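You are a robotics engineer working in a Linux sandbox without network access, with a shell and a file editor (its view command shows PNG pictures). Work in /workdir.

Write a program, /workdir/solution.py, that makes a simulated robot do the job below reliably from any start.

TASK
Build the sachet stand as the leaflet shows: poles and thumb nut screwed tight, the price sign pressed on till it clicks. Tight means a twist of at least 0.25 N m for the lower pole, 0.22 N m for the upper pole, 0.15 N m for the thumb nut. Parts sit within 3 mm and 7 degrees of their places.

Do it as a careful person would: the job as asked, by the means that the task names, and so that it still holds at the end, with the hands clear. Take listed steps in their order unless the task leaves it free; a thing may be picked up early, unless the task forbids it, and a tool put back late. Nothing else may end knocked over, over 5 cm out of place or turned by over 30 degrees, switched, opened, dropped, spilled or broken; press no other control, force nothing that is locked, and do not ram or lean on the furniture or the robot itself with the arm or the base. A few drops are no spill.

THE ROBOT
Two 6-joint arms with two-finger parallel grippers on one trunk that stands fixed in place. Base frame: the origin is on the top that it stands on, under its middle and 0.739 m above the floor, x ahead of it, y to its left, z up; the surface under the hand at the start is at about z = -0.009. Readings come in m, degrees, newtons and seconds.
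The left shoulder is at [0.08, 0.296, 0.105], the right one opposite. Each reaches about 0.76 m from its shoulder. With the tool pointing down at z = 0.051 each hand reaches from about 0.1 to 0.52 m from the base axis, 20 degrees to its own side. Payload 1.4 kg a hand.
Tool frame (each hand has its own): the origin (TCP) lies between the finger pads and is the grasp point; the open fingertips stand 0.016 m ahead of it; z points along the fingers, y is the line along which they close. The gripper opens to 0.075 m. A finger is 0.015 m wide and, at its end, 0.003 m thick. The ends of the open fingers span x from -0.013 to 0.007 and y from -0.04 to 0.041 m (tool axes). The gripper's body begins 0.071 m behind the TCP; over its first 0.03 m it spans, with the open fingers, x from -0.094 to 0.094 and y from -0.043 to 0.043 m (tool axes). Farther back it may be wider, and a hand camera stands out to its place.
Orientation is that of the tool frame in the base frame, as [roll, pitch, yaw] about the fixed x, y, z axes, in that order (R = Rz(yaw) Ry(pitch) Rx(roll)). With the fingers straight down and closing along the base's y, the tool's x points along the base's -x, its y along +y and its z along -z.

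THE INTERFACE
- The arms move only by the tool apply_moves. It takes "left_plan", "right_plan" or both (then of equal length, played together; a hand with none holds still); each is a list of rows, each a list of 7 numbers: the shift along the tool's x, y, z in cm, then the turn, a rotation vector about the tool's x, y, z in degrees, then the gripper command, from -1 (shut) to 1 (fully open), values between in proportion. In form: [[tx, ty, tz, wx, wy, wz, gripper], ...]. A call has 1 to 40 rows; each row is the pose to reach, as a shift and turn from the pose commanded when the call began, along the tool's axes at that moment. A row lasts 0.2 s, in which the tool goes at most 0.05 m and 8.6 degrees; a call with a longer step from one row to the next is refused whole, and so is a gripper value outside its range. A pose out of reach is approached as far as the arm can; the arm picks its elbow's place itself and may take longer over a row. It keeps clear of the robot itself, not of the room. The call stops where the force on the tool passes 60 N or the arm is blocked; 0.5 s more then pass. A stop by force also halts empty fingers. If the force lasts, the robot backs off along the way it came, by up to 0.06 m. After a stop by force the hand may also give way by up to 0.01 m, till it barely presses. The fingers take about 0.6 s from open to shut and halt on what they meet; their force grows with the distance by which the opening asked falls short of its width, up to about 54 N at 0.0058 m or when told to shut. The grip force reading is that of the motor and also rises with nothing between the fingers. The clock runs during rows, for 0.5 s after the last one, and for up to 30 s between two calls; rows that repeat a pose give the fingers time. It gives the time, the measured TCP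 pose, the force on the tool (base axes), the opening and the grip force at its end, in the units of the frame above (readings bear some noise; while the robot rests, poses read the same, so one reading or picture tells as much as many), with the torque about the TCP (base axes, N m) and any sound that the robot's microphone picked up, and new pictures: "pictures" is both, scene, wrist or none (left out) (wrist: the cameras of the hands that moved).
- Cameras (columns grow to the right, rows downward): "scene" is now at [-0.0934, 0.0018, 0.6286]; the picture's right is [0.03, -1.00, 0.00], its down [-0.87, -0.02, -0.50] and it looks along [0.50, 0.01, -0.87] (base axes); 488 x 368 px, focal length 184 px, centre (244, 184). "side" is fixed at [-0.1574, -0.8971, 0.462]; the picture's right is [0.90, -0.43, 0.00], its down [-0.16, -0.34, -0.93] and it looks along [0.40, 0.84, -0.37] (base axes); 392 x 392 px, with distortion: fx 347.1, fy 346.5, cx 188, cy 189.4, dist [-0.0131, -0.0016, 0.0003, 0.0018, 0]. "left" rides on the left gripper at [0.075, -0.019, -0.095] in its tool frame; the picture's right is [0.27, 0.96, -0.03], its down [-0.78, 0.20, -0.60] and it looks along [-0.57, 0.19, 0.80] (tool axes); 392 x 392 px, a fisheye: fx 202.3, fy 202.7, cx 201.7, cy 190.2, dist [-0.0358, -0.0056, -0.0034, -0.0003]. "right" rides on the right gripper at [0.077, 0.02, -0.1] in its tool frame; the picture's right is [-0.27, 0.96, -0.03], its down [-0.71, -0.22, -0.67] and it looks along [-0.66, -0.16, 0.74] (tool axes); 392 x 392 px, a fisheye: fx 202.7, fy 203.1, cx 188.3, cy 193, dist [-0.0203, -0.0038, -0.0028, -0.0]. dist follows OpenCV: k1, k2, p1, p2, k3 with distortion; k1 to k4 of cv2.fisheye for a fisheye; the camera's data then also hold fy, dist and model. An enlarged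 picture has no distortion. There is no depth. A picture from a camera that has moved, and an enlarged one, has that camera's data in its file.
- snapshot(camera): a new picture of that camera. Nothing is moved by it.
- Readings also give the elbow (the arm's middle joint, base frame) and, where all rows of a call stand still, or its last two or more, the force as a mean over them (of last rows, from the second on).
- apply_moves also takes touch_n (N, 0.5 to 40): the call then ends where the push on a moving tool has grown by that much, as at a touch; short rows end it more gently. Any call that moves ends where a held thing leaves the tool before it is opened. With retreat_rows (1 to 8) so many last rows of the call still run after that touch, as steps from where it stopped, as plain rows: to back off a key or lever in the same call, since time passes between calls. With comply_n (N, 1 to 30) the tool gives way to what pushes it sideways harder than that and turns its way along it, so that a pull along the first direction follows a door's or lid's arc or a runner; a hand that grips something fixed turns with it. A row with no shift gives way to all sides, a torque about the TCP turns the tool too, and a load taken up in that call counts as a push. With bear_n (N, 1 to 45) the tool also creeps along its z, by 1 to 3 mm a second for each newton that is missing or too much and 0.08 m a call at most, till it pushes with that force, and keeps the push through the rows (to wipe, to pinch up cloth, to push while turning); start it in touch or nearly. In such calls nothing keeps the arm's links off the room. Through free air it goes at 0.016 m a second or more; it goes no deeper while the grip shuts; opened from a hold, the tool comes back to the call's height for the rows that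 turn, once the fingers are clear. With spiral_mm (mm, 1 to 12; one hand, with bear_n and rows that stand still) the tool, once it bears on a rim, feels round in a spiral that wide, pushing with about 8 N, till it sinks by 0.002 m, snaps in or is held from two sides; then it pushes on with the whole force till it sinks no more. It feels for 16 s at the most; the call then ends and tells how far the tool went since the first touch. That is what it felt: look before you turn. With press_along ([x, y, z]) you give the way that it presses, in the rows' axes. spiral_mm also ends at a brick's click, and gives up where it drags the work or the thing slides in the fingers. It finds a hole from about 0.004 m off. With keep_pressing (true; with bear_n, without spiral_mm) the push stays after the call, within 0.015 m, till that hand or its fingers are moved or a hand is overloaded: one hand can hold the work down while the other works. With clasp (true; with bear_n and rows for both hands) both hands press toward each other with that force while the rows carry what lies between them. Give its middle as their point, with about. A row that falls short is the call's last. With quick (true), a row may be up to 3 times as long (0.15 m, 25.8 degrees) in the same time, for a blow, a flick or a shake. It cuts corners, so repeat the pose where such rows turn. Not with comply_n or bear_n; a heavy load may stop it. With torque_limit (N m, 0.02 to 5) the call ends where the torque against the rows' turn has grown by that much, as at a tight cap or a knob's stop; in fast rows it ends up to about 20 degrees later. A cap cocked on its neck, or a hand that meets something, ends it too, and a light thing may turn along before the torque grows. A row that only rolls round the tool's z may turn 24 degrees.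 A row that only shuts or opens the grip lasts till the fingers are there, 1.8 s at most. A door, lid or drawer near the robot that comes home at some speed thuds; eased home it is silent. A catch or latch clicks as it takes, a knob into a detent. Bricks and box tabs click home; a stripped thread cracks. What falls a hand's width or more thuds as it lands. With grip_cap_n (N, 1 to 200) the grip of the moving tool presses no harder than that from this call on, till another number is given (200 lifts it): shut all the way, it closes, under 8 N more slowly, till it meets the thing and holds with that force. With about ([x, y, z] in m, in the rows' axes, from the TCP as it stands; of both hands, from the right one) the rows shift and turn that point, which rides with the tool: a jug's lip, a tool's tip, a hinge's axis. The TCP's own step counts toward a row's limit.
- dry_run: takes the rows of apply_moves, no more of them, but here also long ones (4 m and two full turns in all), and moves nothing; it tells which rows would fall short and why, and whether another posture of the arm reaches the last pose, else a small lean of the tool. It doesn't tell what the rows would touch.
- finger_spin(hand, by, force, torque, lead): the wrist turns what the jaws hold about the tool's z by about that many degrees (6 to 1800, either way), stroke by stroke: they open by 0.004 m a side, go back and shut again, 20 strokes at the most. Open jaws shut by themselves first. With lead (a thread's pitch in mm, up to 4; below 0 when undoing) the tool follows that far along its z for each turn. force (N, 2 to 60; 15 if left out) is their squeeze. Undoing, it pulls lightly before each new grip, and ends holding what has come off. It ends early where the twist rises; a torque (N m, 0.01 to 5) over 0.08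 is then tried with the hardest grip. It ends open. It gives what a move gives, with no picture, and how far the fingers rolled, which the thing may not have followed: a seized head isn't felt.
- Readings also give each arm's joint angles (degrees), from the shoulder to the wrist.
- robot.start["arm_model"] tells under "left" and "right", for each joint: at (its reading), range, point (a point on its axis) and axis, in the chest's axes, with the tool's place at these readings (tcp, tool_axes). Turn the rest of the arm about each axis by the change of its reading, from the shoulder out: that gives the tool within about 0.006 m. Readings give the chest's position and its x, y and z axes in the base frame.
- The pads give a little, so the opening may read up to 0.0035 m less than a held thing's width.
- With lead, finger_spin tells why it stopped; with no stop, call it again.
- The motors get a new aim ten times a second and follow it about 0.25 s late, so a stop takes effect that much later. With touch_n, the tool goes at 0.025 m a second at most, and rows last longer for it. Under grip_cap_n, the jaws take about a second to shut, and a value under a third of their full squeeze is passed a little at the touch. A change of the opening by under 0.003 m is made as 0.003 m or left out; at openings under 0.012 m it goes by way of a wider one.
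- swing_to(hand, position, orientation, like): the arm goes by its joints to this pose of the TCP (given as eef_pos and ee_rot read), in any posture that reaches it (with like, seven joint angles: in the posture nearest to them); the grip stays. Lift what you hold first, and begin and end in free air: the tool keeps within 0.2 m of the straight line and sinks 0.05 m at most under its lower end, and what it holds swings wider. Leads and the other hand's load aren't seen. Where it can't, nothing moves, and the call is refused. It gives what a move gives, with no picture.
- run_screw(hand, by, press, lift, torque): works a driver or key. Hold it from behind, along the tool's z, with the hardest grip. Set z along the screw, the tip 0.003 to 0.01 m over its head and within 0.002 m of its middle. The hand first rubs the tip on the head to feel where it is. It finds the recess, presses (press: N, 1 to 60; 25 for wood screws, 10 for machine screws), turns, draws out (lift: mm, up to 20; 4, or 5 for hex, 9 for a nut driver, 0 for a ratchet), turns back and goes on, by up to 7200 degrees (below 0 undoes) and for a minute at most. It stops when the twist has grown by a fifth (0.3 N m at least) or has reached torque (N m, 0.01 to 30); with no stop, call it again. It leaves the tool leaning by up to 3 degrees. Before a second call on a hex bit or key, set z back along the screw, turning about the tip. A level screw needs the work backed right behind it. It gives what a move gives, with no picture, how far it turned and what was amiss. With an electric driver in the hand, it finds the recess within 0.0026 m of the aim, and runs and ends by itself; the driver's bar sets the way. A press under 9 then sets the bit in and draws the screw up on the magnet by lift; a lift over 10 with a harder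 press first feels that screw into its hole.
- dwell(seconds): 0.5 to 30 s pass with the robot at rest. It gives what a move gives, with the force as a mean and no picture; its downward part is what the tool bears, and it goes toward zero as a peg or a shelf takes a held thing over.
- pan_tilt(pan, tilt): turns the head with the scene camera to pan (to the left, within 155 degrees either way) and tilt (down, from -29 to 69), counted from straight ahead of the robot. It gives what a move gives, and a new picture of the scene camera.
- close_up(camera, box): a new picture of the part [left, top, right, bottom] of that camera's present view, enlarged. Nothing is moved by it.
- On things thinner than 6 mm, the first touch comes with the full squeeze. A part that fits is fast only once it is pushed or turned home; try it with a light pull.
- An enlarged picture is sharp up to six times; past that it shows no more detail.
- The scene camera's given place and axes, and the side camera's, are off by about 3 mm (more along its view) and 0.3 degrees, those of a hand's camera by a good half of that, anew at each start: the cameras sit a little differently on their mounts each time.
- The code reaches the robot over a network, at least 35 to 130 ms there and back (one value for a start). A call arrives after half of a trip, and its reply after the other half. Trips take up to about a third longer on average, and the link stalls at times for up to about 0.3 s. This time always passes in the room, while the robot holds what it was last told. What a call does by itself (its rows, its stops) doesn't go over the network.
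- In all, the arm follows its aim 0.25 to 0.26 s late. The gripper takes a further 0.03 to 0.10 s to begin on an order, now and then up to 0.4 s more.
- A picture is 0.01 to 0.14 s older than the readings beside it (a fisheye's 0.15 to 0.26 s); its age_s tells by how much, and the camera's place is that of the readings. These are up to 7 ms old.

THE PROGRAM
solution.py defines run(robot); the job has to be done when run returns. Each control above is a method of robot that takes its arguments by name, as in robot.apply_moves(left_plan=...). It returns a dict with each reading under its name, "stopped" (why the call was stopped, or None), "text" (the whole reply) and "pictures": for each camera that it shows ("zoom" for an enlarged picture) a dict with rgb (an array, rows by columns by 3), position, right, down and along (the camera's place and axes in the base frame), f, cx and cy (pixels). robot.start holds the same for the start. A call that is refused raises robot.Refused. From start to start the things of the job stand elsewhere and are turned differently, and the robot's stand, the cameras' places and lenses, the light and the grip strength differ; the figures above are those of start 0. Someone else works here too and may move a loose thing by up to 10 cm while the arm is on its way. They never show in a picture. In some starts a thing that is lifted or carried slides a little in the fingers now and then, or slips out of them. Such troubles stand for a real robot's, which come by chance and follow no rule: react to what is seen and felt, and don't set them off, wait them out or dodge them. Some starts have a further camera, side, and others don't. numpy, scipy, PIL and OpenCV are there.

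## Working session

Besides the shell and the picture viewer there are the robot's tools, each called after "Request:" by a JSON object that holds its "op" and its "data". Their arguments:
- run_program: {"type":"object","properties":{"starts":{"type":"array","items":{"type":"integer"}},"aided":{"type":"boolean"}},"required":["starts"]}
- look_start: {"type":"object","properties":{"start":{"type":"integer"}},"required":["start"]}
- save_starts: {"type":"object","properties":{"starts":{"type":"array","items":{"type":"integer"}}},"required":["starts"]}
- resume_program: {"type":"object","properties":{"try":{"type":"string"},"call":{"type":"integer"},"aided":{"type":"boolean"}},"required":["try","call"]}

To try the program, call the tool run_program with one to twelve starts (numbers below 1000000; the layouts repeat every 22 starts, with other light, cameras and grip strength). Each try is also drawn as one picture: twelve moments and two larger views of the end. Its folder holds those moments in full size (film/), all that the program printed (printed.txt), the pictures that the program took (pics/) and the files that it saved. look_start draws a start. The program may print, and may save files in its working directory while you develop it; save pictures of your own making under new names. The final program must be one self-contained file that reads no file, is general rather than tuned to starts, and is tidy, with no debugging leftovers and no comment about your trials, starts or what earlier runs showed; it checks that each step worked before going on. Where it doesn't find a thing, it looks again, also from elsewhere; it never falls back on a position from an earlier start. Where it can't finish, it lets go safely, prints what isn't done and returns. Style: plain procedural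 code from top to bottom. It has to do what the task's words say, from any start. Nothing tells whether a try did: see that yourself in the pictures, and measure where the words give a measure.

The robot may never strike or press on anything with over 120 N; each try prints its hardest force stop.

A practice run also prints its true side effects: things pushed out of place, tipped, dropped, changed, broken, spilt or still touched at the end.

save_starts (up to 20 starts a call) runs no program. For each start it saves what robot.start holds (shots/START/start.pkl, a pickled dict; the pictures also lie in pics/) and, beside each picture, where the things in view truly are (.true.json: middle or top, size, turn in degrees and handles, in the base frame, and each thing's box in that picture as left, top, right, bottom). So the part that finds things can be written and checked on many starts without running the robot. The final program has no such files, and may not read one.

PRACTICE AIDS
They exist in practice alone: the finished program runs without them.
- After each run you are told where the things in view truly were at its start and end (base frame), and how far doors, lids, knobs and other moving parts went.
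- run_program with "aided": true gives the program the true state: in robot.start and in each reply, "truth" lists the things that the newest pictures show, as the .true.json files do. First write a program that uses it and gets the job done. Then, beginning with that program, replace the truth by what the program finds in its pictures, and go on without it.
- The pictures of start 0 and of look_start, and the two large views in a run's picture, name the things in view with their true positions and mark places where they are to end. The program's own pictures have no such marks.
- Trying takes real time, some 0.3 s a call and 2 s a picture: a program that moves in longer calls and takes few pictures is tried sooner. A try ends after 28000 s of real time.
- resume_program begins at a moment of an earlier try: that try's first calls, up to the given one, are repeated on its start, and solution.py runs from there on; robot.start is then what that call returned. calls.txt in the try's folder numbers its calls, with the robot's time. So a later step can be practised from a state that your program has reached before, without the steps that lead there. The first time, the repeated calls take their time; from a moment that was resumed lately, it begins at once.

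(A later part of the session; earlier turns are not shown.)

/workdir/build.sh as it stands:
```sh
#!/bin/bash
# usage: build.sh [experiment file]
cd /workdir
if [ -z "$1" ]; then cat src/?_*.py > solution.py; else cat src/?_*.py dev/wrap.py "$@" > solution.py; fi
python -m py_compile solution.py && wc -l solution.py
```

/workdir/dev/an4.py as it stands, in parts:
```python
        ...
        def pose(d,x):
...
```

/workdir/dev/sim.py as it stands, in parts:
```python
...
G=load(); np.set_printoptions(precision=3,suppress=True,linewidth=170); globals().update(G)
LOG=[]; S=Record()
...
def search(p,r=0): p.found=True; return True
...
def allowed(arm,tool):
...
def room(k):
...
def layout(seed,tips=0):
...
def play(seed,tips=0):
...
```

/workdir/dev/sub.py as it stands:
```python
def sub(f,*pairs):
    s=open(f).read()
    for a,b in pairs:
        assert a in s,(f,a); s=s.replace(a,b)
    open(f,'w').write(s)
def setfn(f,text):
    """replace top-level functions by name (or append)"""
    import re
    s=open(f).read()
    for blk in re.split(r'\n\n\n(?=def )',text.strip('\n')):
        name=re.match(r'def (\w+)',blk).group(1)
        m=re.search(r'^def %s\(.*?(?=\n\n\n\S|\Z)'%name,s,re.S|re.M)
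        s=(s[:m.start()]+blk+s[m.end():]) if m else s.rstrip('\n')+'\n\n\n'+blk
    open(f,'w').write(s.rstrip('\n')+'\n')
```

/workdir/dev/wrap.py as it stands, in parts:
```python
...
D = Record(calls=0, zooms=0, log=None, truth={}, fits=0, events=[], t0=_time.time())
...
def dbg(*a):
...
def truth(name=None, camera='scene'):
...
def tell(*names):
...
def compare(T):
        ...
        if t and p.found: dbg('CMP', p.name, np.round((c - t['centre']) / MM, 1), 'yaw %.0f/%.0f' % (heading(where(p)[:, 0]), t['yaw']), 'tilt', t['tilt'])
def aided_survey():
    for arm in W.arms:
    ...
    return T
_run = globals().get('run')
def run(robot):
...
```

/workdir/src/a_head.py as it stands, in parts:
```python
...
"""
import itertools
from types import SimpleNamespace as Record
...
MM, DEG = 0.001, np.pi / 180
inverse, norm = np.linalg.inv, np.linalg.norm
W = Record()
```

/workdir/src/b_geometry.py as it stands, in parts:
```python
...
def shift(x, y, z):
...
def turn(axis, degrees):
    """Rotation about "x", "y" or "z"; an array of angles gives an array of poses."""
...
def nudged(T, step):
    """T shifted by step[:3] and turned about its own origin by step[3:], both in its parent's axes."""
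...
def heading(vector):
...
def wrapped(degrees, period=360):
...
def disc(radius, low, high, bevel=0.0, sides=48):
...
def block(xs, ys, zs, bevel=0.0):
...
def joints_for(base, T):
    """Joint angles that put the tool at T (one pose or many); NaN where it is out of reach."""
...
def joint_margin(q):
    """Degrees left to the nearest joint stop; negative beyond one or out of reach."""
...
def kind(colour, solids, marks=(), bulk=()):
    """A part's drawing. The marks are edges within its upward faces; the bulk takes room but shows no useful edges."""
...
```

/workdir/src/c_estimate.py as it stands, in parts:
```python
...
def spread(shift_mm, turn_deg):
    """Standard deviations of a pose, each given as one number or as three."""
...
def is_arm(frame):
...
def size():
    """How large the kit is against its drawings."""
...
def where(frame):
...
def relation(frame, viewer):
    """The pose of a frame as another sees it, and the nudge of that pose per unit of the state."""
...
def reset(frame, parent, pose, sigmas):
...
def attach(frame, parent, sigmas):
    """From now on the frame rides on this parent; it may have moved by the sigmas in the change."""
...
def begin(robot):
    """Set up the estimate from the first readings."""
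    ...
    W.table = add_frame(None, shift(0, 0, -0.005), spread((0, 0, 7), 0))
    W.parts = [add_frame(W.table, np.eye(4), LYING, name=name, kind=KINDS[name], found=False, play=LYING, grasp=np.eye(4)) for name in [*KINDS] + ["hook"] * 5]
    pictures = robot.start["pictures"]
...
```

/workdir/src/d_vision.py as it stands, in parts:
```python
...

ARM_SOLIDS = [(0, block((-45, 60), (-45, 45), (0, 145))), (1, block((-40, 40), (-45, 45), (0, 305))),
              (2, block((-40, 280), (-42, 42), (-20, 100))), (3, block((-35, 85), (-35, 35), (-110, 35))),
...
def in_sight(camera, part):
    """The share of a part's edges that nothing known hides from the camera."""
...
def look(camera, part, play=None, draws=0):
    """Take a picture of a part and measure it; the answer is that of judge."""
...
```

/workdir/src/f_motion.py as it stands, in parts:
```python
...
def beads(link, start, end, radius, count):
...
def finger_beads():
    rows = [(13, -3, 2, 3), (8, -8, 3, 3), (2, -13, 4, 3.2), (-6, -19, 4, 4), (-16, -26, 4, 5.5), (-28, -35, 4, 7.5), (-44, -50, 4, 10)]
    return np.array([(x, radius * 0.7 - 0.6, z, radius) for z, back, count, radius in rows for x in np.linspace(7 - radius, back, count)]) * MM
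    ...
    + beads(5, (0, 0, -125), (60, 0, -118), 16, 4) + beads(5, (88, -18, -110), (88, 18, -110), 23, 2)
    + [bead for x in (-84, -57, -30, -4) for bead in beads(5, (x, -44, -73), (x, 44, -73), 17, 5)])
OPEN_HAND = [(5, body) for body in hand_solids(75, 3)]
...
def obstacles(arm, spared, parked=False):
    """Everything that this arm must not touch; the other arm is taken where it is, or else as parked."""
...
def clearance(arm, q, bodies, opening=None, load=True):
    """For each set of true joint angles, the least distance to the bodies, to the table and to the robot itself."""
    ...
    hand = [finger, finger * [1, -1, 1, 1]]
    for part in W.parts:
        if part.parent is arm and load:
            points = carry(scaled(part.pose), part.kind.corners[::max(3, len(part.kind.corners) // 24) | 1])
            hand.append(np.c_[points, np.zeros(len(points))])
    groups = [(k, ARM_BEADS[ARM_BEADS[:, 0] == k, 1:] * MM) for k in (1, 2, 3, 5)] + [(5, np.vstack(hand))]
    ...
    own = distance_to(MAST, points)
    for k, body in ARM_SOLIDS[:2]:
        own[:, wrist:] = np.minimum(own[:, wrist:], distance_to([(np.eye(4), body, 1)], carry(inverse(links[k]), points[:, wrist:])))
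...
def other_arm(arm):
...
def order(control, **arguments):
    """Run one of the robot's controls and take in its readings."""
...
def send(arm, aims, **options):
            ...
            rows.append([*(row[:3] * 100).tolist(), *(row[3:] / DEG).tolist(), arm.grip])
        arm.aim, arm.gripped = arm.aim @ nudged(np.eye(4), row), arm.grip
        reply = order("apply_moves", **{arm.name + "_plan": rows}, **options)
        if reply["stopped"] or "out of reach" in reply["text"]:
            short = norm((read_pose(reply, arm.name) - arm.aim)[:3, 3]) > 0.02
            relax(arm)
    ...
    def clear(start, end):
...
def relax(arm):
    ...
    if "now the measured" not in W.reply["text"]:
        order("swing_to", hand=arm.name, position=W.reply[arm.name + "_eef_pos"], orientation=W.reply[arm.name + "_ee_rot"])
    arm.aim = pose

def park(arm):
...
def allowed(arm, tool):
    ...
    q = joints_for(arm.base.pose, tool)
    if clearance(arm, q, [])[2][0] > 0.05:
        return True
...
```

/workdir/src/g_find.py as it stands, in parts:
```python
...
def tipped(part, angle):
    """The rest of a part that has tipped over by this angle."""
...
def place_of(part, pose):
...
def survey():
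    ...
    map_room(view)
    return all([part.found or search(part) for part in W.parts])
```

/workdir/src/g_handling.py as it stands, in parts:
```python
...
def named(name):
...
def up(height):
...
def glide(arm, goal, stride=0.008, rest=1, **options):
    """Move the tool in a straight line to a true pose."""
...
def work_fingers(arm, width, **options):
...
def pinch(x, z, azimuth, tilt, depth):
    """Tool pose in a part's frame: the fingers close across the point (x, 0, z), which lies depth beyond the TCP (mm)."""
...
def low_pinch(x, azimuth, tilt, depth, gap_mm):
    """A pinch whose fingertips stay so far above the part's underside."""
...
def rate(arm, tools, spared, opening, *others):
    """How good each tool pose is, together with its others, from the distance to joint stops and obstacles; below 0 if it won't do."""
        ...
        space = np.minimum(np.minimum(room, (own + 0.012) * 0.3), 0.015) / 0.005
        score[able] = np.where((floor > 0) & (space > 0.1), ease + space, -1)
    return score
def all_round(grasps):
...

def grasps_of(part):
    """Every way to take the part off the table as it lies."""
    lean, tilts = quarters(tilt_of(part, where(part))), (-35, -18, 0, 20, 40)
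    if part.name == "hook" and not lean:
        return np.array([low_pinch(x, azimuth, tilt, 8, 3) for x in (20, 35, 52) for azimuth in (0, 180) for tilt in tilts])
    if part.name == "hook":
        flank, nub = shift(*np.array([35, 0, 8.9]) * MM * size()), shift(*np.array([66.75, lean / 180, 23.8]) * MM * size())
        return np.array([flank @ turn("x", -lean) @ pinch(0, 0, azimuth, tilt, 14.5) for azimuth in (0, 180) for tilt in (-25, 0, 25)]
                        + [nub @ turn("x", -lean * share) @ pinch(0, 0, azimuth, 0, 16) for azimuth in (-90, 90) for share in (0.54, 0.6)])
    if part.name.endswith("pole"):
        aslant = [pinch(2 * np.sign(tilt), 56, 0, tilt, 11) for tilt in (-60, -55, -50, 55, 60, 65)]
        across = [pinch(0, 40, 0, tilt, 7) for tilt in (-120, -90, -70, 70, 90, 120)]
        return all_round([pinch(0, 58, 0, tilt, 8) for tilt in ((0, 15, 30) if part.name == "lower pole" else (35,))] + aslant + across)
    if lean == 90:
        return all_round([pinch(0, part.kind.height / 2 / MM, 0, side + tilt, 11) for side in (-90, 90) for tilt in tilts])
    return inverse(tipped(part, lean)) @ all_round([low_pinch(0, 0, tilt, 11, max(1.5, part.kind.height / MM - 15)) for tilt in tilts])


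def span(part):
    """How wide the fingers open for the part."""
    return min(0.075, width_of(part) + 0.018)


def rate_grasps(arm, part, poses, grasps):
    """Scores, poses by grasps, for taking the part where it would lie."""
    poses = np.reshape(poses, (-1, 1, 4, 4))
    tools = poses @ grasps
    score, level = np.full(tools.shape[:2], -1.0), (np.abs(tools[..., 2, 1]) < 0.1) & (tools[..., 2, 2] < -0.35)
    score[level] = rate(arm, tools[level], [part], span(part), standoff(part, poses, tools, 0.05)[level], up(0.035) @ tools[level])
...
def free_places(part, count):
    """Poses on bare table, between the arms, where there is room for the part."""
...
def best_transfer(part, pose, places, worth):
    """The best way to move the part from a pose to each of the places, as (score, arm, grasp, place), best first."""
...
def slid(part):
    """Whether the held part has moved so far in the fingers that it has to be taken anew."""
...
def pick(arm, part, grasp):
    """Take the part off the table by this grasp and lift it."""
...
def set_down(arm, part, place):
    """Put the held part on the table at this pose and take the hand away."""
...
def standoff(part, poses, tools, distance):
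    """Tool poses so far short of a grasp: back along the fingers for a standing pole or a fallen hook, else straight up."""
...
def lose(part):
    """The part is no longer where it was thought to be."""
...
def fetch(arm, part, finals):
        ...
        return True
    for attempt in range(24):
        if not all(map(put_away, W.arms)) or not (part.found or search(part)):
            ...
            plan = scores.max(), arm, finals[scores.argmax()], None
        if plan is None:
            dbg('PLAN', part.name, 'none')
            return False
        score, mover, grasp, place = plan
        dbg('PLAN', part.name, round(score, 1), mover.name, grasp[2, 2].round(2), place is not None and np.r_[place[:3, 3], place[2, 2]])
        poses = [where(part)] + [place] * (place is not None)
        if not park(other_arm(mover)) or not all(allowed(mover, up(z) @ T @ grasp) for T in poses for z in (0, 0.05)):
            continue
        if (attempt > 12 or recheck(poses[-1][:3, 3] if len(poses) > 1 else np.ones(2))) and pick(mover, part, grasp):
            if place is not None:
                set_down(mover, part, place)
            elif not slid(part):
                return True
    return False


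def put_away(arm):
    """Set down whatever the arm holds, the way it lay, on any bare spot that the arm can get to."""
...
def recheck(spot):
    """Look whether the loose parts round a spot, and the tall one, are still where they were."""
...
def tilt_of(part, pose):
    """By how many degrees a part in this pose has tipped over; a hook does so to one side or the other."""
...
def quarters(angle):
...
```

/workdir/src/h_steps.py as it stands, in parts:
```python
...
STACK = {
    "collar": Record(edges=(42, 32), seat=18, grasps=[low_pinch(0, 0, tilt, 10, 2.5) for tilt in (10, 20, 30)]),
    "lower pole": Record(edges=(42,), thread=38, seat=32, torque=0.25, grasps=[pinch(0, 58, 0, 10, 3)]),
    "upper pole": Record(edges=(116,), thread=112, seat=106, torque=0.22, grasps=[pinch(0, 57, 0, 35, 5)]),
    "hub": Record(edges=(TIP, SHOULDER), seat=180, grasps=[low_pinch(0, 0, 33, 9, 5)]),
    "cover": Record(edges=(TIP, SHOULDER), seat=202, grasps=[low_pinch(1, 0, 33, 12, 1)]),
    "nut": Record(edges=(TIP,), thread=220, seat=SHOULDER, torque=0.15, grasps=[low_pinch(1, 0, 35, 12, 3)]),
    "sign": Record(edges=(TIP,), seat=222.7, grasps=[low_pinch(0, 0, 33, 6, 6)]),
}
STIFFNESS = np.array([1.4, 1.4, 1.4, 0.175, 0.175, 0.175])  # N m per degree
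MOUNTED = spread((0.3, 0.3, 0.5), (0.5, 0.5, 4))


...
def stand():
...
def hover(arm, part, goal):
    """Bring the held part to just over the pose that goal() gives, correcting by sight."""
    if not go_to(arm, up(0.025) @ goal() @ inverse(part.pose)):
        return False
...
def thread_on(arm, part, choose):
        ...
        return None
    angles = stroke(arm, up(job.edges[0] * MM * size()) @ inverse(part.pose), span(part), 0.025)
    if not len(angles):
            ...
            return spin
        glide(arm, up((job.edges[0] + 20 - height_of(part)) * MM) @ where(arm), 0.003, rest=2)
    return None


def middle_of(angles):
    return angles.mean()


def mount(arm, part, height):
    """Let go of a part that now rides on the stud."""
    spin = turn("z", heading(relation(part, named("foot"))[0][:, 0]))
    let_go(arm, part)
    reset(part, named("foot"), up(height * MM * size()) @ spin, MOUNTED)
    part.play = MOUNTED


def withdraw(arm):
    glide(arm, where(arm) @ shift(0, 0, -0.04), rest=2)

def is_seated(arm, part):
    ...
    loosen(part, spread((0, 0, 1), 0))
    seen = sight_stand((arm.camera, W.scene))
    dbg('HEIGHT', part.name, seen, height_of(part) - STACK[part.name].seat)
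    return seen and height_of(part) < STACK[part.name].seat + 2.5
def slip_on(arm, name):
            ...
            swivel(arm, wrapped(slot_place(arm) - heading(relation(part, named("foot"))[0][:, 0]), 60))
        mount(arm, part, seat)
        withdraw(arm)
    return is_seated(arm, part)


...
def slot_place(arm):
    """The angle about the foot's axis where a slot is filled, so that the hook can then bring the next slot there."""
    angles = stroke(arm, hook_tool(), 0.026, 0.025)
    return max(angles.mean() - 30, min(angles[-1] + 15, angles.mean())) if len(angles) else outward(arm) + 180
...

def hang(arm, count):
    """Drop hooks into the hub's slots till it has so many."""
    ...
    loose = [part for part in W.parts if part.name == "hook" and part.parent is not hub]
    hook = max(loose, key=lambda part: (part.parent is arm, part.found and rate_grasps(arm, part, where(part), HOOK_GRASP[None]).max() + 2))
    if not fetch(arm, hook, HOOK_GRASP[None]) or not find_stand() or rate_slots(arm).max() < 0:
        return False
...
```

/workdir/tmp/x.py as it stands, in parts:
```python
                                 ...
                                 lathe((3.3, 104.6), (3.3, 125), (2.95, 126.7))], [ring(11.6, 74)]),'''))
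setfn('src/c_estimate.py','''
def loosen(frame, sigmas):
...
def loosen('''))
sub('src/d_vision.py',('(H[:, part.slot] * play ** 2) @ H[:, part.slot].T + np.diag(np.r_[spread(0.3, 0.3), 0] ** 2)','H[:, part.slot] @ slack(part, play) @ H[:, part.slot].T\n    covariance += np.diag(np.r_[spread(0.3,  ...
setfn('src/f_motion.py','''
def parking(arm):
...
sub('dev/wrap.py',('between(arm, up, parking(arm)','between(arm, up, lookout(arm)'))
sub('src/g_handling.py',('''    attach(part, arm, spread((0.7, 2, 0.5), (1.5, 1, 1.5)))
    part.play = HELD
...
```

```bash
cd /workdir && cat > tmp/p.py <<'E'
import sys; sys.path.insert(0,'dev')
from sub import *
f='src/g_handling.py'
setfn(f,'''def grasps_of(part):
    """Every way to take the part off the table as it lies."""
    lean, tilts = quarters(tilt_of(part, where(part))), (-40, -30, -15, 0, 20, 40)
    if part.name == "hook":
        nubs = [pinch(66.75 * size(), (17.8 + 3.75 * abs(np.tan(tilt * DEG))) * size() + 0.9, 90 * side, tilt * side, 16)
                for side in (-1, 1) for tilt in (lean * np.array([0.54, 0.6]) if lean else (-45, -25, 0, 25, 45))]
        if not lean:
            return np.array(nubs + [low_pinch(x, azimuth, tilt, 8, 3) for x in (20, 35, 52) for azimuth in (0, 180) for tilt in tilts])
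        flank = up(8.9 * MM * size()) @ turn("x", -lean)
        return np.array(nubs + [flank @ pinch(35, 0, azimuth, tilt, 14.5) for azimuth in (0, 180) for tilt in (-25, 0, 25)])
    if part.name.endswith("pole"):
        aslant = [pinch(2 * np.sign(tilt), 56, 0, tilt, 11) for tilt in (-60, -55, -50, 55, 60, 65)]
        across = [pinch(0, z, 0, side + tilt, 11.5) for z in (25, 45) for side in (-90, 90) for tilt in (-30, -10, 10, 30)]
        return all_round([pinch(0, 58, 0, tilt, 8) for tilt in ((0, 15, 30) if part.name == "lower pole" else (35,))] + aslant + across)
    if lean == 90:
        return all_round([pinch(0, part.kind.height / 2 / MM, 0, side + tilt, 11) for side in (-90, 90) for tilt in tilts])
    return inverse(tipped(part, lean)) @ all_round([low_pinch(0, 0, tilt, 11, max(1.5, part.kind.height / MM - 15)) for tilt in tilts])


def rate_grasps(arm, part, poses, grasps):
    """Scores, poses by grasps, for taking the part where it would lie. A hook's small nub is the second choice."""
    poses = np.reshape(poses, (-1, 1, 4, 4))
    tools = poses @ grasps
    slope = np.abs(tools[..., 2, 1])
    score, level = np.full(slope.shape, -1.0), (slope < (0.3 if part.name.endswith("pole") else 0.1)) & (tools[..., 2, 2] < -0.35)
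    score[level] = rate(arm, tools[level], [part], span(part), standoff(part, poses, tools, 0.05)[level], up(0.035) @ tools[level])
    return score * (1 - slope) * (1 - 0.6 * (part.name == "hook") * (poses[..., 2, 2] > 0.995) * np.abs(grasps[:, 0, 1]))
''')
sub(f,("score[able] = np.where((floor > 0) & (space > 0.1), ease + space, -1)","score[able] = np.where(floor > 0, space + np.where(space > 0.1, ease, 0.9), -1)"))
sub('src/f_motion.py',("(-44, -50, 4, 10)]","(-44, -50, 4, 10),\n            (-60, -72, 5, 11)]"),
("for x in (-84, -57, -30, -4) for bead in beads(5, (x, -44, -73), (x, 44, -73), 17, 5)","for x in (-81, -56, -30, -4) for bead in beads(5, (x, -31, -83), (x, 31, -83), 16, 4)"),
("    if clearance(arm, q, [])[2][0] > 0.05:","    if min(clearance(arm, q, obstacles(arm, W.parts))[::2]) > 0.04:"),
("ARM_SOLIDS[:2]","ARM_SOLIDS[:3]"))
sub('src/d_vision.py',("(0, block((-45, 60), (-45, 45), (0, 145))), ","(0, disc(40, 0, 70, sides=12)), (0, block((-40, 57), (-43, 43), (68, 143))), "))
E
python tmp/p.py; cat > tmp/d3.py <<'E'
import sys; sys.path.insert(0,'dev')
from sim import *
for n in ('stroke','go_to','pass_edge','hover','glide'):
    def w(f,n):
        def g(*a,**k):
            r=f(*a,**k)
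            if S.step=='hub' and (n=='stroke' or not r): print(n,len(r) if n=='stroke' else r, W.x[a[0].offset].round(0))
            return r
        return g
    G[n]=w(G[n],n)
play(9)
E
python tmp/d3.py | head
```

```text
stroke 0 [ 0. -0. -0. -6.  4. -0.]
stroke 0 [ 0. -0. -0. -6.  4. -0.]
stroke 0 [ 0. -0. -0. -6.  4. -0.]
9 picks 8 calls 148 cpu 2  retry:hub FAIL hub [([0.326, -0.209], 0, 0)] 
```

```bash
cd /workdir && cat > tmp/d3.py <<'E'
import sys; sys.path.insert(0,'dev')
from sim import *
layout(9); arm=W.arms[1]; W.x[0]=.06
print([round(min(norm(np.array([t for t in room(k) if t['name']=='stand foot'][0]['centre'][:2])-[.06,y]) for y in (.3,-.3)),2).item() for k in range(12)])
for tilt in (33,38,43):
  for z in (.20,.247,.272):
    out=[]
    for r in (.3,.33,.36,.39,.42,.45,.48):
        T=shift(r,0,z-.003)@turn('z',np.arange(-90,91,5))@low_pinch(0,0,tilt,9,5); q=joints_for(np.eye(4),T); out.append('%3.0f/%2d'%(q[18,3],(joint_margin(q+[0,0,0,5,0,0])>2.5).sum()))
    print(tilt,z,*out)
E
python tmp/d3.py
```

```text
[0.34, 0.37, 0.4, 0.38, 0.4, 0.36, 0.36, 0.32, 0.4, 0.38, 0.42, 0.37]
33 0.2  62/21  61/23  61/21  61/21  63/19  65/17  70/13
33 0.247  73/13  72/13  73/13  74/11  77/ 9  83/ 0 nan/ 0
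33 0.272  79/ 5  79/ 5  80/ 3  82/ 0  88/ 0 nan/ 0 nan/ 0
38 0.2  56/23  55/23  54/23  54/23  54/21  56/21  59/17
38 0.247  67/17  65/17  65/17  65/17  67/15  70/13  76/ 7
38 0.272  73/13  72/13  72/13  72/11  75/ 9  80/ 1 nan/ 0
43 0.2  50/23  48/25  47/25  46/25  46/23  47/23  49/21
43 0.247  60/19  59/19  58/19  57/19  58/19  59/17  62/15
43 0.272  66/15  64/17  64/17  64/17  65/15  67/13  73/ 7
```

```bash
cd /workdir && cat > tmp/p.py <<'E'
import sys; sys.path.insert(0,'dev')
from sub import *
f='src/g_handling.py'
sub(f,('''        if plan is None:
            dbg('PLAN', part.name, 'none')
            return False
        score, mover, grasp, place = plan
        dbg('PLAN', part.name, round(score, 1), mover.name, grasp[2, 2].round(2), place is not None and np.r_[place[:3, 3], place[2, 2]])
        poses = [where(part)] + [place] * (place is not None)
        if not park(other_arm(mover)) or not all(allowed(mover, up(z) @ T @ grasp) for T in poses for z in (0, 0.05)):
            continue
        if (attempt > 12 or recheck(poses[-1][:3, 3] if len(poses) > 1 else np.ones(2))) and pick(mover, part, grasp):
            if place is not None:
                set_down(mover, part, place)
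            elif not slid(part):
                return True
    return False
''','''        if plan:
            carry_out(part, *plan)
        elif not make_room(part):
            dbg('PLAN', part.name, 'none')
            return False
        if plan and plan[3] is None and part.parent is arm and not slid(part):
            return True
    return False


def carry_out(part, score, arm, grasp, place):
    """Pick the part up by a grasp, and set it down at the place if there is one."""
    dbg('PLAN', part.name, round(score, 1), arm.name, grasp[2, 2].round(2), place is not None and np.r_[place[:3, 3], place[2, 2]])
    poses = [where(part)] + [place] * (place is not None)
    if park(other_arm(arm)) and all(allowed(arm, standoff(part, T, T @ grasp, z)) for T in poses for z in (0, 0.05)):
        if recheck(poses) and pick(arm, part, grasp) and place is not None:
            set_down(arm, part, place)


def make_room(part):
    """Move the nearest loose part that may be in the way to another spot. False if there is none."""
    def away(poses):
        return norm(poses[..., :2, 3] - place_of(part, where(part))[:2], axis=-1)

    for other in sorted(loose_parts(), key=lambda other: away(where(other))):
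        if other is not part and away(where(other)) < 0.19:
            places = free_places(other, 100) @ tipped(other, quarters(tilt_of(other, where(other))))
            for plan in best_transfer(other, where(other), places, 9 * (away(places) > 0.22))[:1]:
                carry_out(other, *plan)
                return True
    return False


def loose_parts():
    return [part for part in W.parts if part.found and part.parent is W.table and part.name != "foot"]
'''),("for attempt in range(24):","for _ in range(24):"))
setfn(f,'''def recheck(poses):
    """Look whether the loose parts near these poses, and the tall one, are still where they were; search for one that isn't."""
    for part in loose_parts():
        before = where(part)
        near = min(norm((before - pose)[:2, 3]) for pose in poses) < 0.13
        if (near or part.name == "upper pole") and in_sight(W.scene, part) > 0.7 and look(W.scene, part, draws=2) is False and not part.faint:
            lose(part)
            part.faint = search(part) and norm((where(part) - before)[:3, 3]) < 0.01
            return False
    return True
''')
sub('src/c_estimate.py',("found=False, play","found=False, faint=False, play"))
sub('src/h_steps.py',("low_pinch(0, 0, 33, 9, 5)","low_pinch(0, 0, 42, 9, 5)"),("low_pinch(1, 0, 33, 12, 1)","low_pinch(1, 0, 40, 12, 1)"),("low_pinch(1, 0, 35, 12, 3)","low_pinch(1, 0, 40, 12, 3)"),("low_pinch(0, 0, 33, 6, 6)","low_pinch(0, 0, 41, 6, 6)"),
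("up(0.025) @ goal()","up(HOVER) @ goal()"),("span(part), 0.025)","span(part), HOVER)"),("0.026, 0.025)","0.026, HOVER)"),("MOUNTED = spread((0.3, 0.3, 0.5), (0.5, 0.5, 4))","MOUNTED = spread((0.3, 0.3, 0.5), (0.5, 0.5, 4))\nHOVER = 0.02"),
('''    hook = max(loose, key=lambda part: (part.parent is arm, part.found and rate_grasps(arm, part, where(part), HOOK_GRASP[None]).max() + 2))
''','''    hook = max(loose, key=urgency)
'''),
("def hang(arm, count):",'''def urgency(hook):
    """A held hook goes in first, and then the one that is hardest to get at, since each hook on the hub takes room."""
    if is_arm(hook.parent) or not hook.found:
        return 9 if hook.found else -9
    ease = max(rate_grasps(arm, hook, where(hook), grasps_of(hook)).max() for arm in W.arms)
    return 6 - ease if ease > 1 else ease


def hang(arm, count):'''))
E
python tmp/p.py; ./sim2 0 72 0 | awk '/retry|\[/{print; next} {n++; s+=$3} END{print n" ok, mean picks "s/n}'
```

```text
3 picks 32 calls 251 cpu 5  retry:6 FAIL 6 [([0.127, 0.279], 76, 0)] 
7 picks 29 calls 378 cpu 11  retry:1 
10 picks 22 calls 431 cpu 18  retry:5 
25 picks 20 calls 375 cpu 5  [('cover', 'go_to', 'pick', -4)]
37 picks 78 calls 382 cpu 16  retry:sign FAIL sign [([0.141, -0.324], 0, 0)] [(1, 'glide', 'pick', -5), (1, 'carry_out', 'fetch', -4)]
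44 picks 20 calls 30 cpu 3  retry:lower pole FAIL lower pole [([0.048, 0.124], 73, 90)] 
66 ok, mean picks 19.4394
```

```bash
cd /workdir && python dev/why.py 0 3 37 44 | sed 's/np.float..//g'; cat > tmp/d3.py <<'E'
import sys; sys.path.insert(0,'dev')
from sim import *
for s in (7,10):
    play(s); print(*['%s%.1f%s'%(l[1][0],l[2],l[3][0]) if len(l)>3 else 'none' for l in LOG if l[0]=='PLAN'])
E
python tmp/d3.py
```

```text
3 picks 32 calls 251 cpu 5  retry:6 FAIL 6 [([0.127, 0.279], 76, 0)] 
[('hook', (0.9), 'left'), ('hook', (0.5), 'left'), ('hook', 'none')]
left m 1 room/floor/own [ 30 13. -13.] q [ -7 21. 130 74 5 -5.] by [ 0.06 0.3 -0 ] [ 38. 102 12.]
left m 9 room/floor/own [ 16 4. -15.] q [ 42. -24. 153 63 -8 33.] by [ 0.06 0.3 -0 ] [ 38. 102 12.]
right m 58 room/floor/own [-29 4 51.] q [85. 44. 75. 21. -6. -7.] by [0.06 0.3 0 ] [48. 43. 38.]
right m 55 room/floor/own [-35 4 51.] q [84. 48. 69. 24. -5. -7.] by [0.06 0.3 0 ] [48. 43. 38.]
37 picks 78 calls 382 cpu 16  retry:sign FAIL sign [([0.141, -0.324], 0, 0)] [(1, 'glide', 'pick', -5), (1, 'carry_out', 'fetch', -4)]
[('sign', (0.6), 'right'), ('sign', (0.5), 'right'), ('sign', 'none')]
right m 7 room/floor/own [ 7. 18. -8.] q [-35. -35. 151 64 -0. -37.] by [ 0.06 -0.3 -0 ] [ 38. 102 12.]
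right m 5 room/floor/own [12. 19. -9.] q [ 16. -19. 147 65 -8 31.] by [ 0.06 -0.3 -0 ] [ 38. 102 12.]
44 picks 20 calls 30 cpu 4  retry:lower pole FAIL lower pole [([0.048, 0.124], 73, 90)] 
[('lower pole', (-0.3), 'right'), ('lower pole', (-0.6), 'left'), ('lower pole', 'none')]
left m 34 room/floor/own [68 7. -1.] q [-96. -13. 140 43 -2. -11.] by [ 0.06 0.3 -0 ] [ 38. 102 12.]
left m 31 room/floor/own [62 1. -3.] q [-83 -7. 137 47. -18. -22.] by [ 0.06 0.3 -0 ] [ 38. 102 12.]
right m 33 room/floor/own [ 34 1. -16.] q [ 85 34 85 48 12. -14.] by [0.08 0.3 0.1 ] [ 40 45. 152.]
right m 1 room/floor/own [-10 1 12.] q [84. 52. 58. 78. 16. -9.] by [0.06 0.3 0 ] [48. 43. 38.]
7 picks 29 calls 378 cpu 12  retry:1 
c5.0l l3.6l l4.6r l4.6l u5.0l h5.0l h2.3r h1.0l h0.8l h0.5l h0.4l h0.4l h0.2l h0.2l h0.2l h5.0l none h2.3r h4.8l h4.8r h5.0l h4.5l h4.5l h4.6l h4.6l h5.0l c5.0l n4.8l s5.0l
10 picks 22 calls 431 cpu 20  retry:5 
c5.0l c5.0r l4.7l l4.9r u5.0r h4.6r h3.6l h4.9r h4.4l h4.6r h4.9l h4.9r h4.8l h4.9r h4.8l h4.8r h4.9l h4.9r c4.9r n4.8r s4.9l s5.0r
```

```bash
cd /workdir && cat > tmp/p.py <<'E'
import sys; sys.path.insert(0,'dev')
from sub import *
f='src/h_steps.py'
open(f,'a').write('''

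def attempt(step, what):
    """One try at a step, by the arm that is nearer to the stand."""
    for arm in W.arms:
        arm.barred = []
    try:
        done = step(min(W.arms, key=lambda arm: norm((on_axis(0) - arm.base.pose)[:2, 3])), what)
    except W.robot.Refused as refusal:
        print("The robot refused a call:", refusal)
        return False
    dbg('STEP', what, done)
    return done


def finish():
    """Put down what the hands still hold, and take them clear."""
    for arm in W.arms:
        try:
            if put_away(arm):
                park(arm)
        except W.robot.Refused as refusal:
            print("The robot refused a call:", refusal)


def run(robot):
    begin(robot)
    survey()
    left = list(STEPS)
    while left and named("foot").found and any(attempt(*left[0]) for _ in range(6)):
        left.pop(0)
    finish()
    for step, what in left:
        print("Not done:", f"hook {what}" if step is hang else what)
    if not left:
        print("The sachet stand is built.")
''')
sub(f,('''        glide(arm, up((job.edges[0] + 20 - height_of(part)) * MM) @ where(arm), 0.003, rest=2)
    return None
''','''        glide(arm, up((job.edges[0] + 20 - height_of(part)) * MM) @ where(arm), 0.003, rest=2)
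    if not part.found and norm((where(part) - on_axis(0))[:2, 3]) < 0.008:
        look_on_stud(arm, part)
    return None


def look_on_stud(arm, part):
    """See whether a part that has left the fingers over the stud has come to ride on it."""
    job, spin = STACK[part.name], turn("z", heading(relation(part, named("foot"))[0][:, 0]))
    work_fingers(arm, span(part))
    withdraw(arm)
    for height in getattr(job, "thread", job.seat), job.edges[-1]:
        reset(part, named("foot"), up(height * MM * size()) @ spin, MOUNTED)
        part.found, part.play = True, MOUNTED
        if look(arm.camera, part, draws=6) and look(W.scene, part) is not False:
            return True
    return lose(part)
'''),
('''    seen = sight_stand((arm.camera, W.scene))
''','''    seen = sight_stand((arm.camera, W.scene)) or find_stand()
'''),
('''        mount(arm, part, seat)
        withdraw(arm)
    return is_seated(arm, part)
''','''        mount(arm, part, seat if height_of(part) < seat + 3 else height_of(part))
        withdraw(arm)
    if is_seated(arm, part):
        return True
    attach(part, W.table, MOUNTED)
    return False
'''))
sub('src/f_motion.py',('''        arm.aim, arm.gripped = arm.aim @ nudged(np.eye(4), row), arm.grip
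        reply = order("apply_moves", **{arm.name + "_plan": rows}, **options)
''','''        reply = order("apply_moves", **{arm.name + "_plan": rows}, **options)
        arm.aim, arm.gripped = arm.aim @ nudged(np.eye(4), row), arm.grip
'''),
('''        order("swing_to", hand=arm.name, position=W.reply[arm.name + "_eef_pos"], orientation=W.reply[arm.name + "_ee_rot"])
''','''        with contextlib.suppress(W.robot.Refused):
            order("swing_to", hand=arm.name, position=W.reply[arm.name + "_eef_pos"], orientation=W.reply[arm.name + "_ee_rot"])
'''))
sub('src/a_head.py',("import itertools","import contextlib\nimport itertools"))
sub('src/g_find.py',("    return all([part.found or search(part) for part in W.parts])\n","    for part in W.parts:\n        if not part.found:\n            search(part)\n"))
s=open('dev/wrap.py').read(); s=s[:s.index('def aided_survey')]+s[s.index("_run = globals"):]; open('dev/wrap.py','w').write(s)
E
python tmp/p.py; cat > dev/e4.py <<'E'
def rel(part, base):
    A, B = where(part), where(base)
    return np.round(np.r_[(A[:3, 3] - B[:3, 3]) / MM, (A[:2, 2] - B[:2, 2]) / DEG, wrapped(heading(A[:, 0]) - heading(B[:, 0]))], 1)
_attempt, _scan, _survey, _search = attempt, scan, survey, search
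def attempt(step, what):
    robot, W.robot = W.robot, None; _pk.dump((D.calls, dict(vars(W))), open('ck_%04d.pkl' % D.calls, 'wb')); W.robot = robot
    ok = _attempt(step, what)
    if not ok: print('x', what, D.calls, end='; ')
    return ok
def scan(view, spots):
    robot, W.robot = W.robot, None; W.view = Record(**dict(vars(view), rgb=view.rgb.clip(0, 255).astype(np.uint8), slopes={})); _pk.dump((D.calls, dict(vars(W))), open('scan_%04d.pkl' % D.calls, 'wb')); W.robot = robot; del W.view
    return _scan(view, spots)
def survey():
    _survey(); compare(truth()); dbg('size', size(), 'table', W.table.pose[2, 3])
def search(part, *a):
    c = D.calls; tell(part.name); ok = _search(part, *a); D.searches = getattr(D, 'searches', 0) + 1
    if D.searches < 8: print('s', part.name, c, int(ok), end='; ')
    assert D.searches < 25
    return ok
def experiment(robot):
    _run(robot)
E
./build.sh dev/e4.py
```

```text
2040 solution.py
```

Request:
{"op": "run_program", "data": {"starts": [3,7,9,11], "aided": true}}

```text
start 3: the program ran to its end; ended at 140 s after 116 calls; force stops 0; side effects: none; picture: runs/019_start3/film.png
truly, at the start (base frame, m): stand foot middle [0.332, 0.036, 0.019], turned -105.0 degrees; collar middle [0.309, -0.144, 0.006], turned 61.0 degrees; slotted hub middle [0.454, 0.003, 0.01], turned -74.0 degrees; hook arm middle [0.481, 0.215, 0.012], turned -41.0 degrees; hook arm middle [0.119, 0.01, 0.012], turned -37.0 degrees; hook arm middle [0.475, 0.152, 0.012], turned -171.0 degrees; hook arm middle [0.509, 0.384, 0.012], turned -112.0 degrees; hook arm middle [0.269, -0.272, 0.012], turned 78.0 degrees; hook arm middle [0.127, 0.279, 0.012], turned 76.0 degrees; hub cover middle [0.18, -0.091, 0.003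], turned 179.0 degrees; lower pole middle [0.328, 0.356, 0.011], turned -124.0 degrees; upper pole middle [0.396, -0.136, 0.061], turned -145.0 degrees; thumb nut middle [0.175, 0.056, 0.005], turned -174.0 degrees; price sign middle [0.256, 0.152, 0.015], turned 84.0 degrees; rosette middle [0.405, -0.412, 0.007], turned -71.0 degrees; rosette middle [0.304, -0.375, 0.007], turned -83.0 degrees
truly, at the end (base frame, m): stand foot middle [0.372, 0.104, 0.019], turned -103.0 degrees; collar middle [0.265, -0.178, 0.006], turned 61.0 degrees; slotted hub middle [0.454, 0.003, 0.01], turned -74.0 degrees; hook arm middle [0.481, 0.215, 0.012], turned -41.0 degrees; hook arm middle [0.119, 0.01, 0.012], turned -37.0 degrees; hook arm middle [0.475, 0.152, 0.012], turned -171.0 degrees; hook arm middle [0.509, 0.384, 0.012], turned -112.0 degrees; hook arm middle [0.269, -0.272, 0.012], turned 78.0 degrees; hook arm middle [0.127, 0.279, 0.012], turned 76.0 degrees; hub cover middle [0.18, -0.091, 0.003], turned 179.0 degrees; lower pole middle [0.328, 0.356, 0.011], turned -124.0 degrees; upper pole middle [0.396, -0.136, 0.061], turned -145.0 degrees; thumb nut middle [0.175, 0.056, 0.005], turned -174.0 degrees; price sign middle [0.256, 0.152, 0.015], turned 84.0 degrees; plug-in bulb middle [0.232, -0.369, 0.007], turned -128.0 degrees; rosette middle [0.304, -0.375, 0.007], turned -83.0 degrees
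x collar 74; x collar 80; x collar 86; x collar 92; x collar 99; x collar 105; Not done: collar
Not done: lower pole
Not done: upper pole
Not done: hub
Not done: hook 1
Not done: hook 2
Not done: hook 3
Not done: hook 4
Not done: hook 5
Not done: hook 6
Not done: cover
Not done: nut
Not done: sign
calls 116 real s 135

start 7: the program ran to its end; ended at 2507 s after 1254 calls; force stops 0; side effects: none; picture: runs/019_start7/film.png
truly, at the start (base frame, m): stand foot middle [0.359, 0.176, 0.013], turned 102.0 degrees; collar middle [0.422, 0.326, -0.001], turned -143.0 degrees; slotted hub middle [0.203, -0.013, 0.003], turned -167.0 degrees; hook arm middle [0.213, 0.136, 0.005], turned 148.0 degrees; hook arm middle [0.499, -0.07, 0.005], turned -92.0 degrees; hook arm middle [0.371, 0.433, 0.005], turned 83.0 degrees; hook arm middle [0.424, 0.476, 0.005], turned 128.0 degrees; hook arm middle [0.156, 0.222, 0.005], turned 155.0 degrees; hook arm middle [0.087, 0.46, 0.005], turned -22.0 degrees; hub cover middle [0.372, -0.142, -0.004], turned 43.0 degrees; lower pole middle [0.325, 0.306, 0.005], turned -38.0 degrees; upper pole middle [0.44, 0.01, 0.058], turned -50.0 degrees; thumb nut middle [0.371, -0.023, -0.002], turned -79.0 degrees; price sign middle [0.44, 0.576, 0.009], turned 141.0 degrees; rosette middle [0.451, -0.269, 0.0], turned -99.0 degrees; rosette middle [0.408, -0.352, 0.0], turned -146.0 degrees
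truly, at the end (base frame, m): stand foot middle [0.426, 0.133, 0.013], turned 125.0 degrees; collar middle [0.426, 0.133, 0.018], turned -138.0 degrees; slotted hub middle [0.426, 0.133, 0.19], turned -161.0 degrees; hook arm middle [0.466, 0.096, 0.196], turned -41.0 degrees; hook arm middle [0.478, 0.15, 0.196], turned 19.0 degrees; hook arm middle [0.384, 0.169, 0.196], turned 139.0 degrees; hook arm middle [0.415, 0.079, 0.196], turned -101.0 degrees; hook arm middle [0.436, 0.186, 0.196], turned 79.0 degrees; hook arm middle [0.374, 0.115, 0.196], turned -161.0 degrees; hub cover middle [0.426, 0.133, 0.206], turned 98.0 degrees; lower pole middle [0.426, 0.133, 0.068], turned 77.0 degrees; upper pole middle [0.426, 0.133, 0.168], turned 137.0 degrees; thumb nut middle [0.426, 0.133, 0.217], turned -162.0 degrees; price sign middle [0.34, 0.127, 0.016], turned 100.0 degrees; plug-in bulb middle [0.224, -0.314, 0.001], turned -46.0 degrees; plug-in bulb middle [0.227, -0.235, 0.001], turned -49.0 degrees
x sign 942; x sign 955; s sign 958 0; x sign 1035; s sign 1035 0; x sign 1108; s sign 1108 0; x sign 1181; s sign 1181 0; x sign 1254; Not done: sign
calls 1254 real s 3775

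start 9: the program ran to its end; ended at 384 s after 296 calls; force stops 0; side effects: none; picture: runs/019_start9/film.png
truly, at the start (base frame, m): stand foot middle [0.338, -0.039, 0.014], turned 92.0 degrees; collar middle [0.108, -0.189, 0.0], turned 176.0 degrees; slotted hub middle [0.234, -0.133, 0.004], turned -2.0 degrees; hook arm middle [0.298, 0.354, 0.006], turned -6.0 degrees; hook arm middle [0.167, -0.038, 0.006], turned -26.0 degrees; hook arm middle [0.23, 0.027, 0.006], turned -85.0 degrees; hook arm middle [0.382, 0.196, 0.006], turned -65.0 degrees; hook arm middle [0.002, -0.167, 0.006], turned -16.0 degrees; hook arm middle [0.209, 0.19, 0.006], turned -69.0 degrees; hub cover middle [0.22, -0.286, -0.002], turned 66.0 degrees; lower pole middle [0.298, 0.24, 0.006], turned -172.0 degrees; upper pole middle [0.324, -0.147, 0.054], turned -101.0 degrees; thumb nut middle [0.169, 0.072, 0.0], turned -88.0 degrees; price sign middle [0.425, 0.253, 0.009], turned -81.0 degrees; rosette middle [0.33, -0.393, 0.002], turned -65.0 degrees; rosette middle [0.343, -0.474, 0.002], turned -77.0 degrees
truly, at the end (base frame, m): stand foot middle [0.338, -0.039, 0.014], turned 92.0 degrees; collar middle [0.338, -0.04, 0.018], turned 107.0 degrees; slotted hub middle [0.229, -0.128, 0.004], turned -3.0 degrees; hook arm middle [0.171, -0.209, 0.006], turned -94.0 degrees; hook arm middle [0.167, -0.038, 0.006], turned -26.0 degrees; hook arm middle [0.23, 0.027, 0.006], turned -85.0 degrees; hook arm middle [0.286, -0.22, 0.006], turned -50.0 degrees; hook arm middle [0.002, -0.167, 0.006], turned -16.0 degrees; hook arm middle [0.389, -0.283, 0.006], turned 177.0 degrees; hub cover middle [0.22, -0.286, -0.002], turned 66.0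 degrees; lower pole middle [0.298, 0.24, 0.006], turned -172.0 degrees; upper pole middle [0.324, -0.147, 0.054], turned -101.0 degrees; thumb nut middle [0.169, 0.072, 0.0], turned -88.0 degrees; price sign middle [0.15, -0.093, 0.009], turned 122.0 degrees; rosette middle [0.33, -0.393, 0.002], turned -65.0 degrees; rosette middle [0.252, -0.454, 0.002], turned -39.0 degrees
s lower pole 136 1; s lower pole 154 1; s lower pole 171 1; x lower pole 295; x lower pole 295; x lower pole 295; x lower pole 295; x lower pole 295; x lower pole 295; Not done: lower pole
Not done: upper pole
Not done: hub
Not done: hook 1
Not done: hook 2
Not done: hook 3
Not done: hook 4
Not done: hook 5
Not done: hook 6
Not done: cover
Not done: nut
Not done: sign
calls 296 real s 334

start 11: the program ran to its end; ended at 358 s after 134 calls; force stops 0; side effects: none; picture: runs/019_start11/film.png
truly, at the start (base frame, m): stand foot middle [0.331, 0.045, 0.016], turned -79.0 degrees; collar middle [0.347, 0.255, 0.001], turned -59.0 degrees; slotted hub middle [0.23, 0.322, 0.005], turned 36.0 degrees; hook arm middle [0.171, 0.033, 0.008], turned 122.0 degrees; hook arm middle [0.437, -0.171, 0.008], turned 24.0 degrees; hook arm middle [0.219, 0.107, 0.008], turned -98.0 degrees; hook arm middle [0.373, 0.403, 0.008], turned -66.0 degrees; hook arm middle [0.347, 0.191, 0.008], turned -32.0 degrees; hook arm middle [0.412, 0.249, 0.008], turned 84.0 degrees; hub cover middle [0.326, -0.297, -0.002], turned -41.0 degrees; lower pole middle [0.44, 0.081, 0.007], turned 96.0 degrees; upper pole middle [0.415, -0.029, 0.06], turned -114.0 degrees; thumb nut middle [0.148, -0.245, 0.0], turned -78.0 degrees; price sign middle [0.311, -0.125, 0.011], turned 45.0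 degrees; rosette middle [0.411, -0.349, 0.002], turned -99.0 degrees; rosette middle [0.37, -0.402, 0.002], turned -66.0 degrees
truly, at the end (base frame, m): stand foot middle [0.331, 0.045, 0.016], turned -79.0 degrees; collar middle [0.347, 0.255, 0.001], turned -59.0 degrees; slotted hub middle [0.23, 0.322, 0.005], turned 36.0 degrees; hook arm middle [0.171, 0.033, 0.008], turned 122.0 degrees; hook arm middle [0.437, -0.171, 0.008], turned 24.0 degrees; hook arm middle [0.219, 0.107, 0.008], turned -98.0 degrees; hook arm middle [0.373, 0.403, 0.008], turned -66.0 degrees; hook arm middle [0.347, 0.191, 0.008], turned -32.0 degrees; hook arm middle [0.412, 0.249, 0.008], turned 84.0 degrees; hub cover middle [0.326, -0.297, -0.002], turned -41.0 degrees; lower pole middle [0.44, 0.081, 0.007], turned 96.0 degrees; upper pole middle [0.415, -0.029, 0.06], turned -114.0 degrees; thumb nut middle [0.148, -0.245, 0.0], turned -78.0 degrees; price sign middle [0.311, -0.125, 0.011], turned 45.0 degrees; plug-in bulb middle [0.186, -0.353, 0.002], turned -115.0 degrees; plug-in bulb middle [0.192, -0.411, 0.002], turned -82.0 degrees
s nut 56 0; x collar 134; x collar 134; x collar 134; x collar 134; x collar 134; x collar 134; Not done: collar
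Not done: lower pole
Not done: upper pole
Not done: hub
Not done: hook 1
Not done: hook 2
Not done: hook 3
Not done: hook 4
Not done: hook 5
Not done: hook 6
Not done: cover
Not done: nut
Not done: sign
calls 134 real s 733
```

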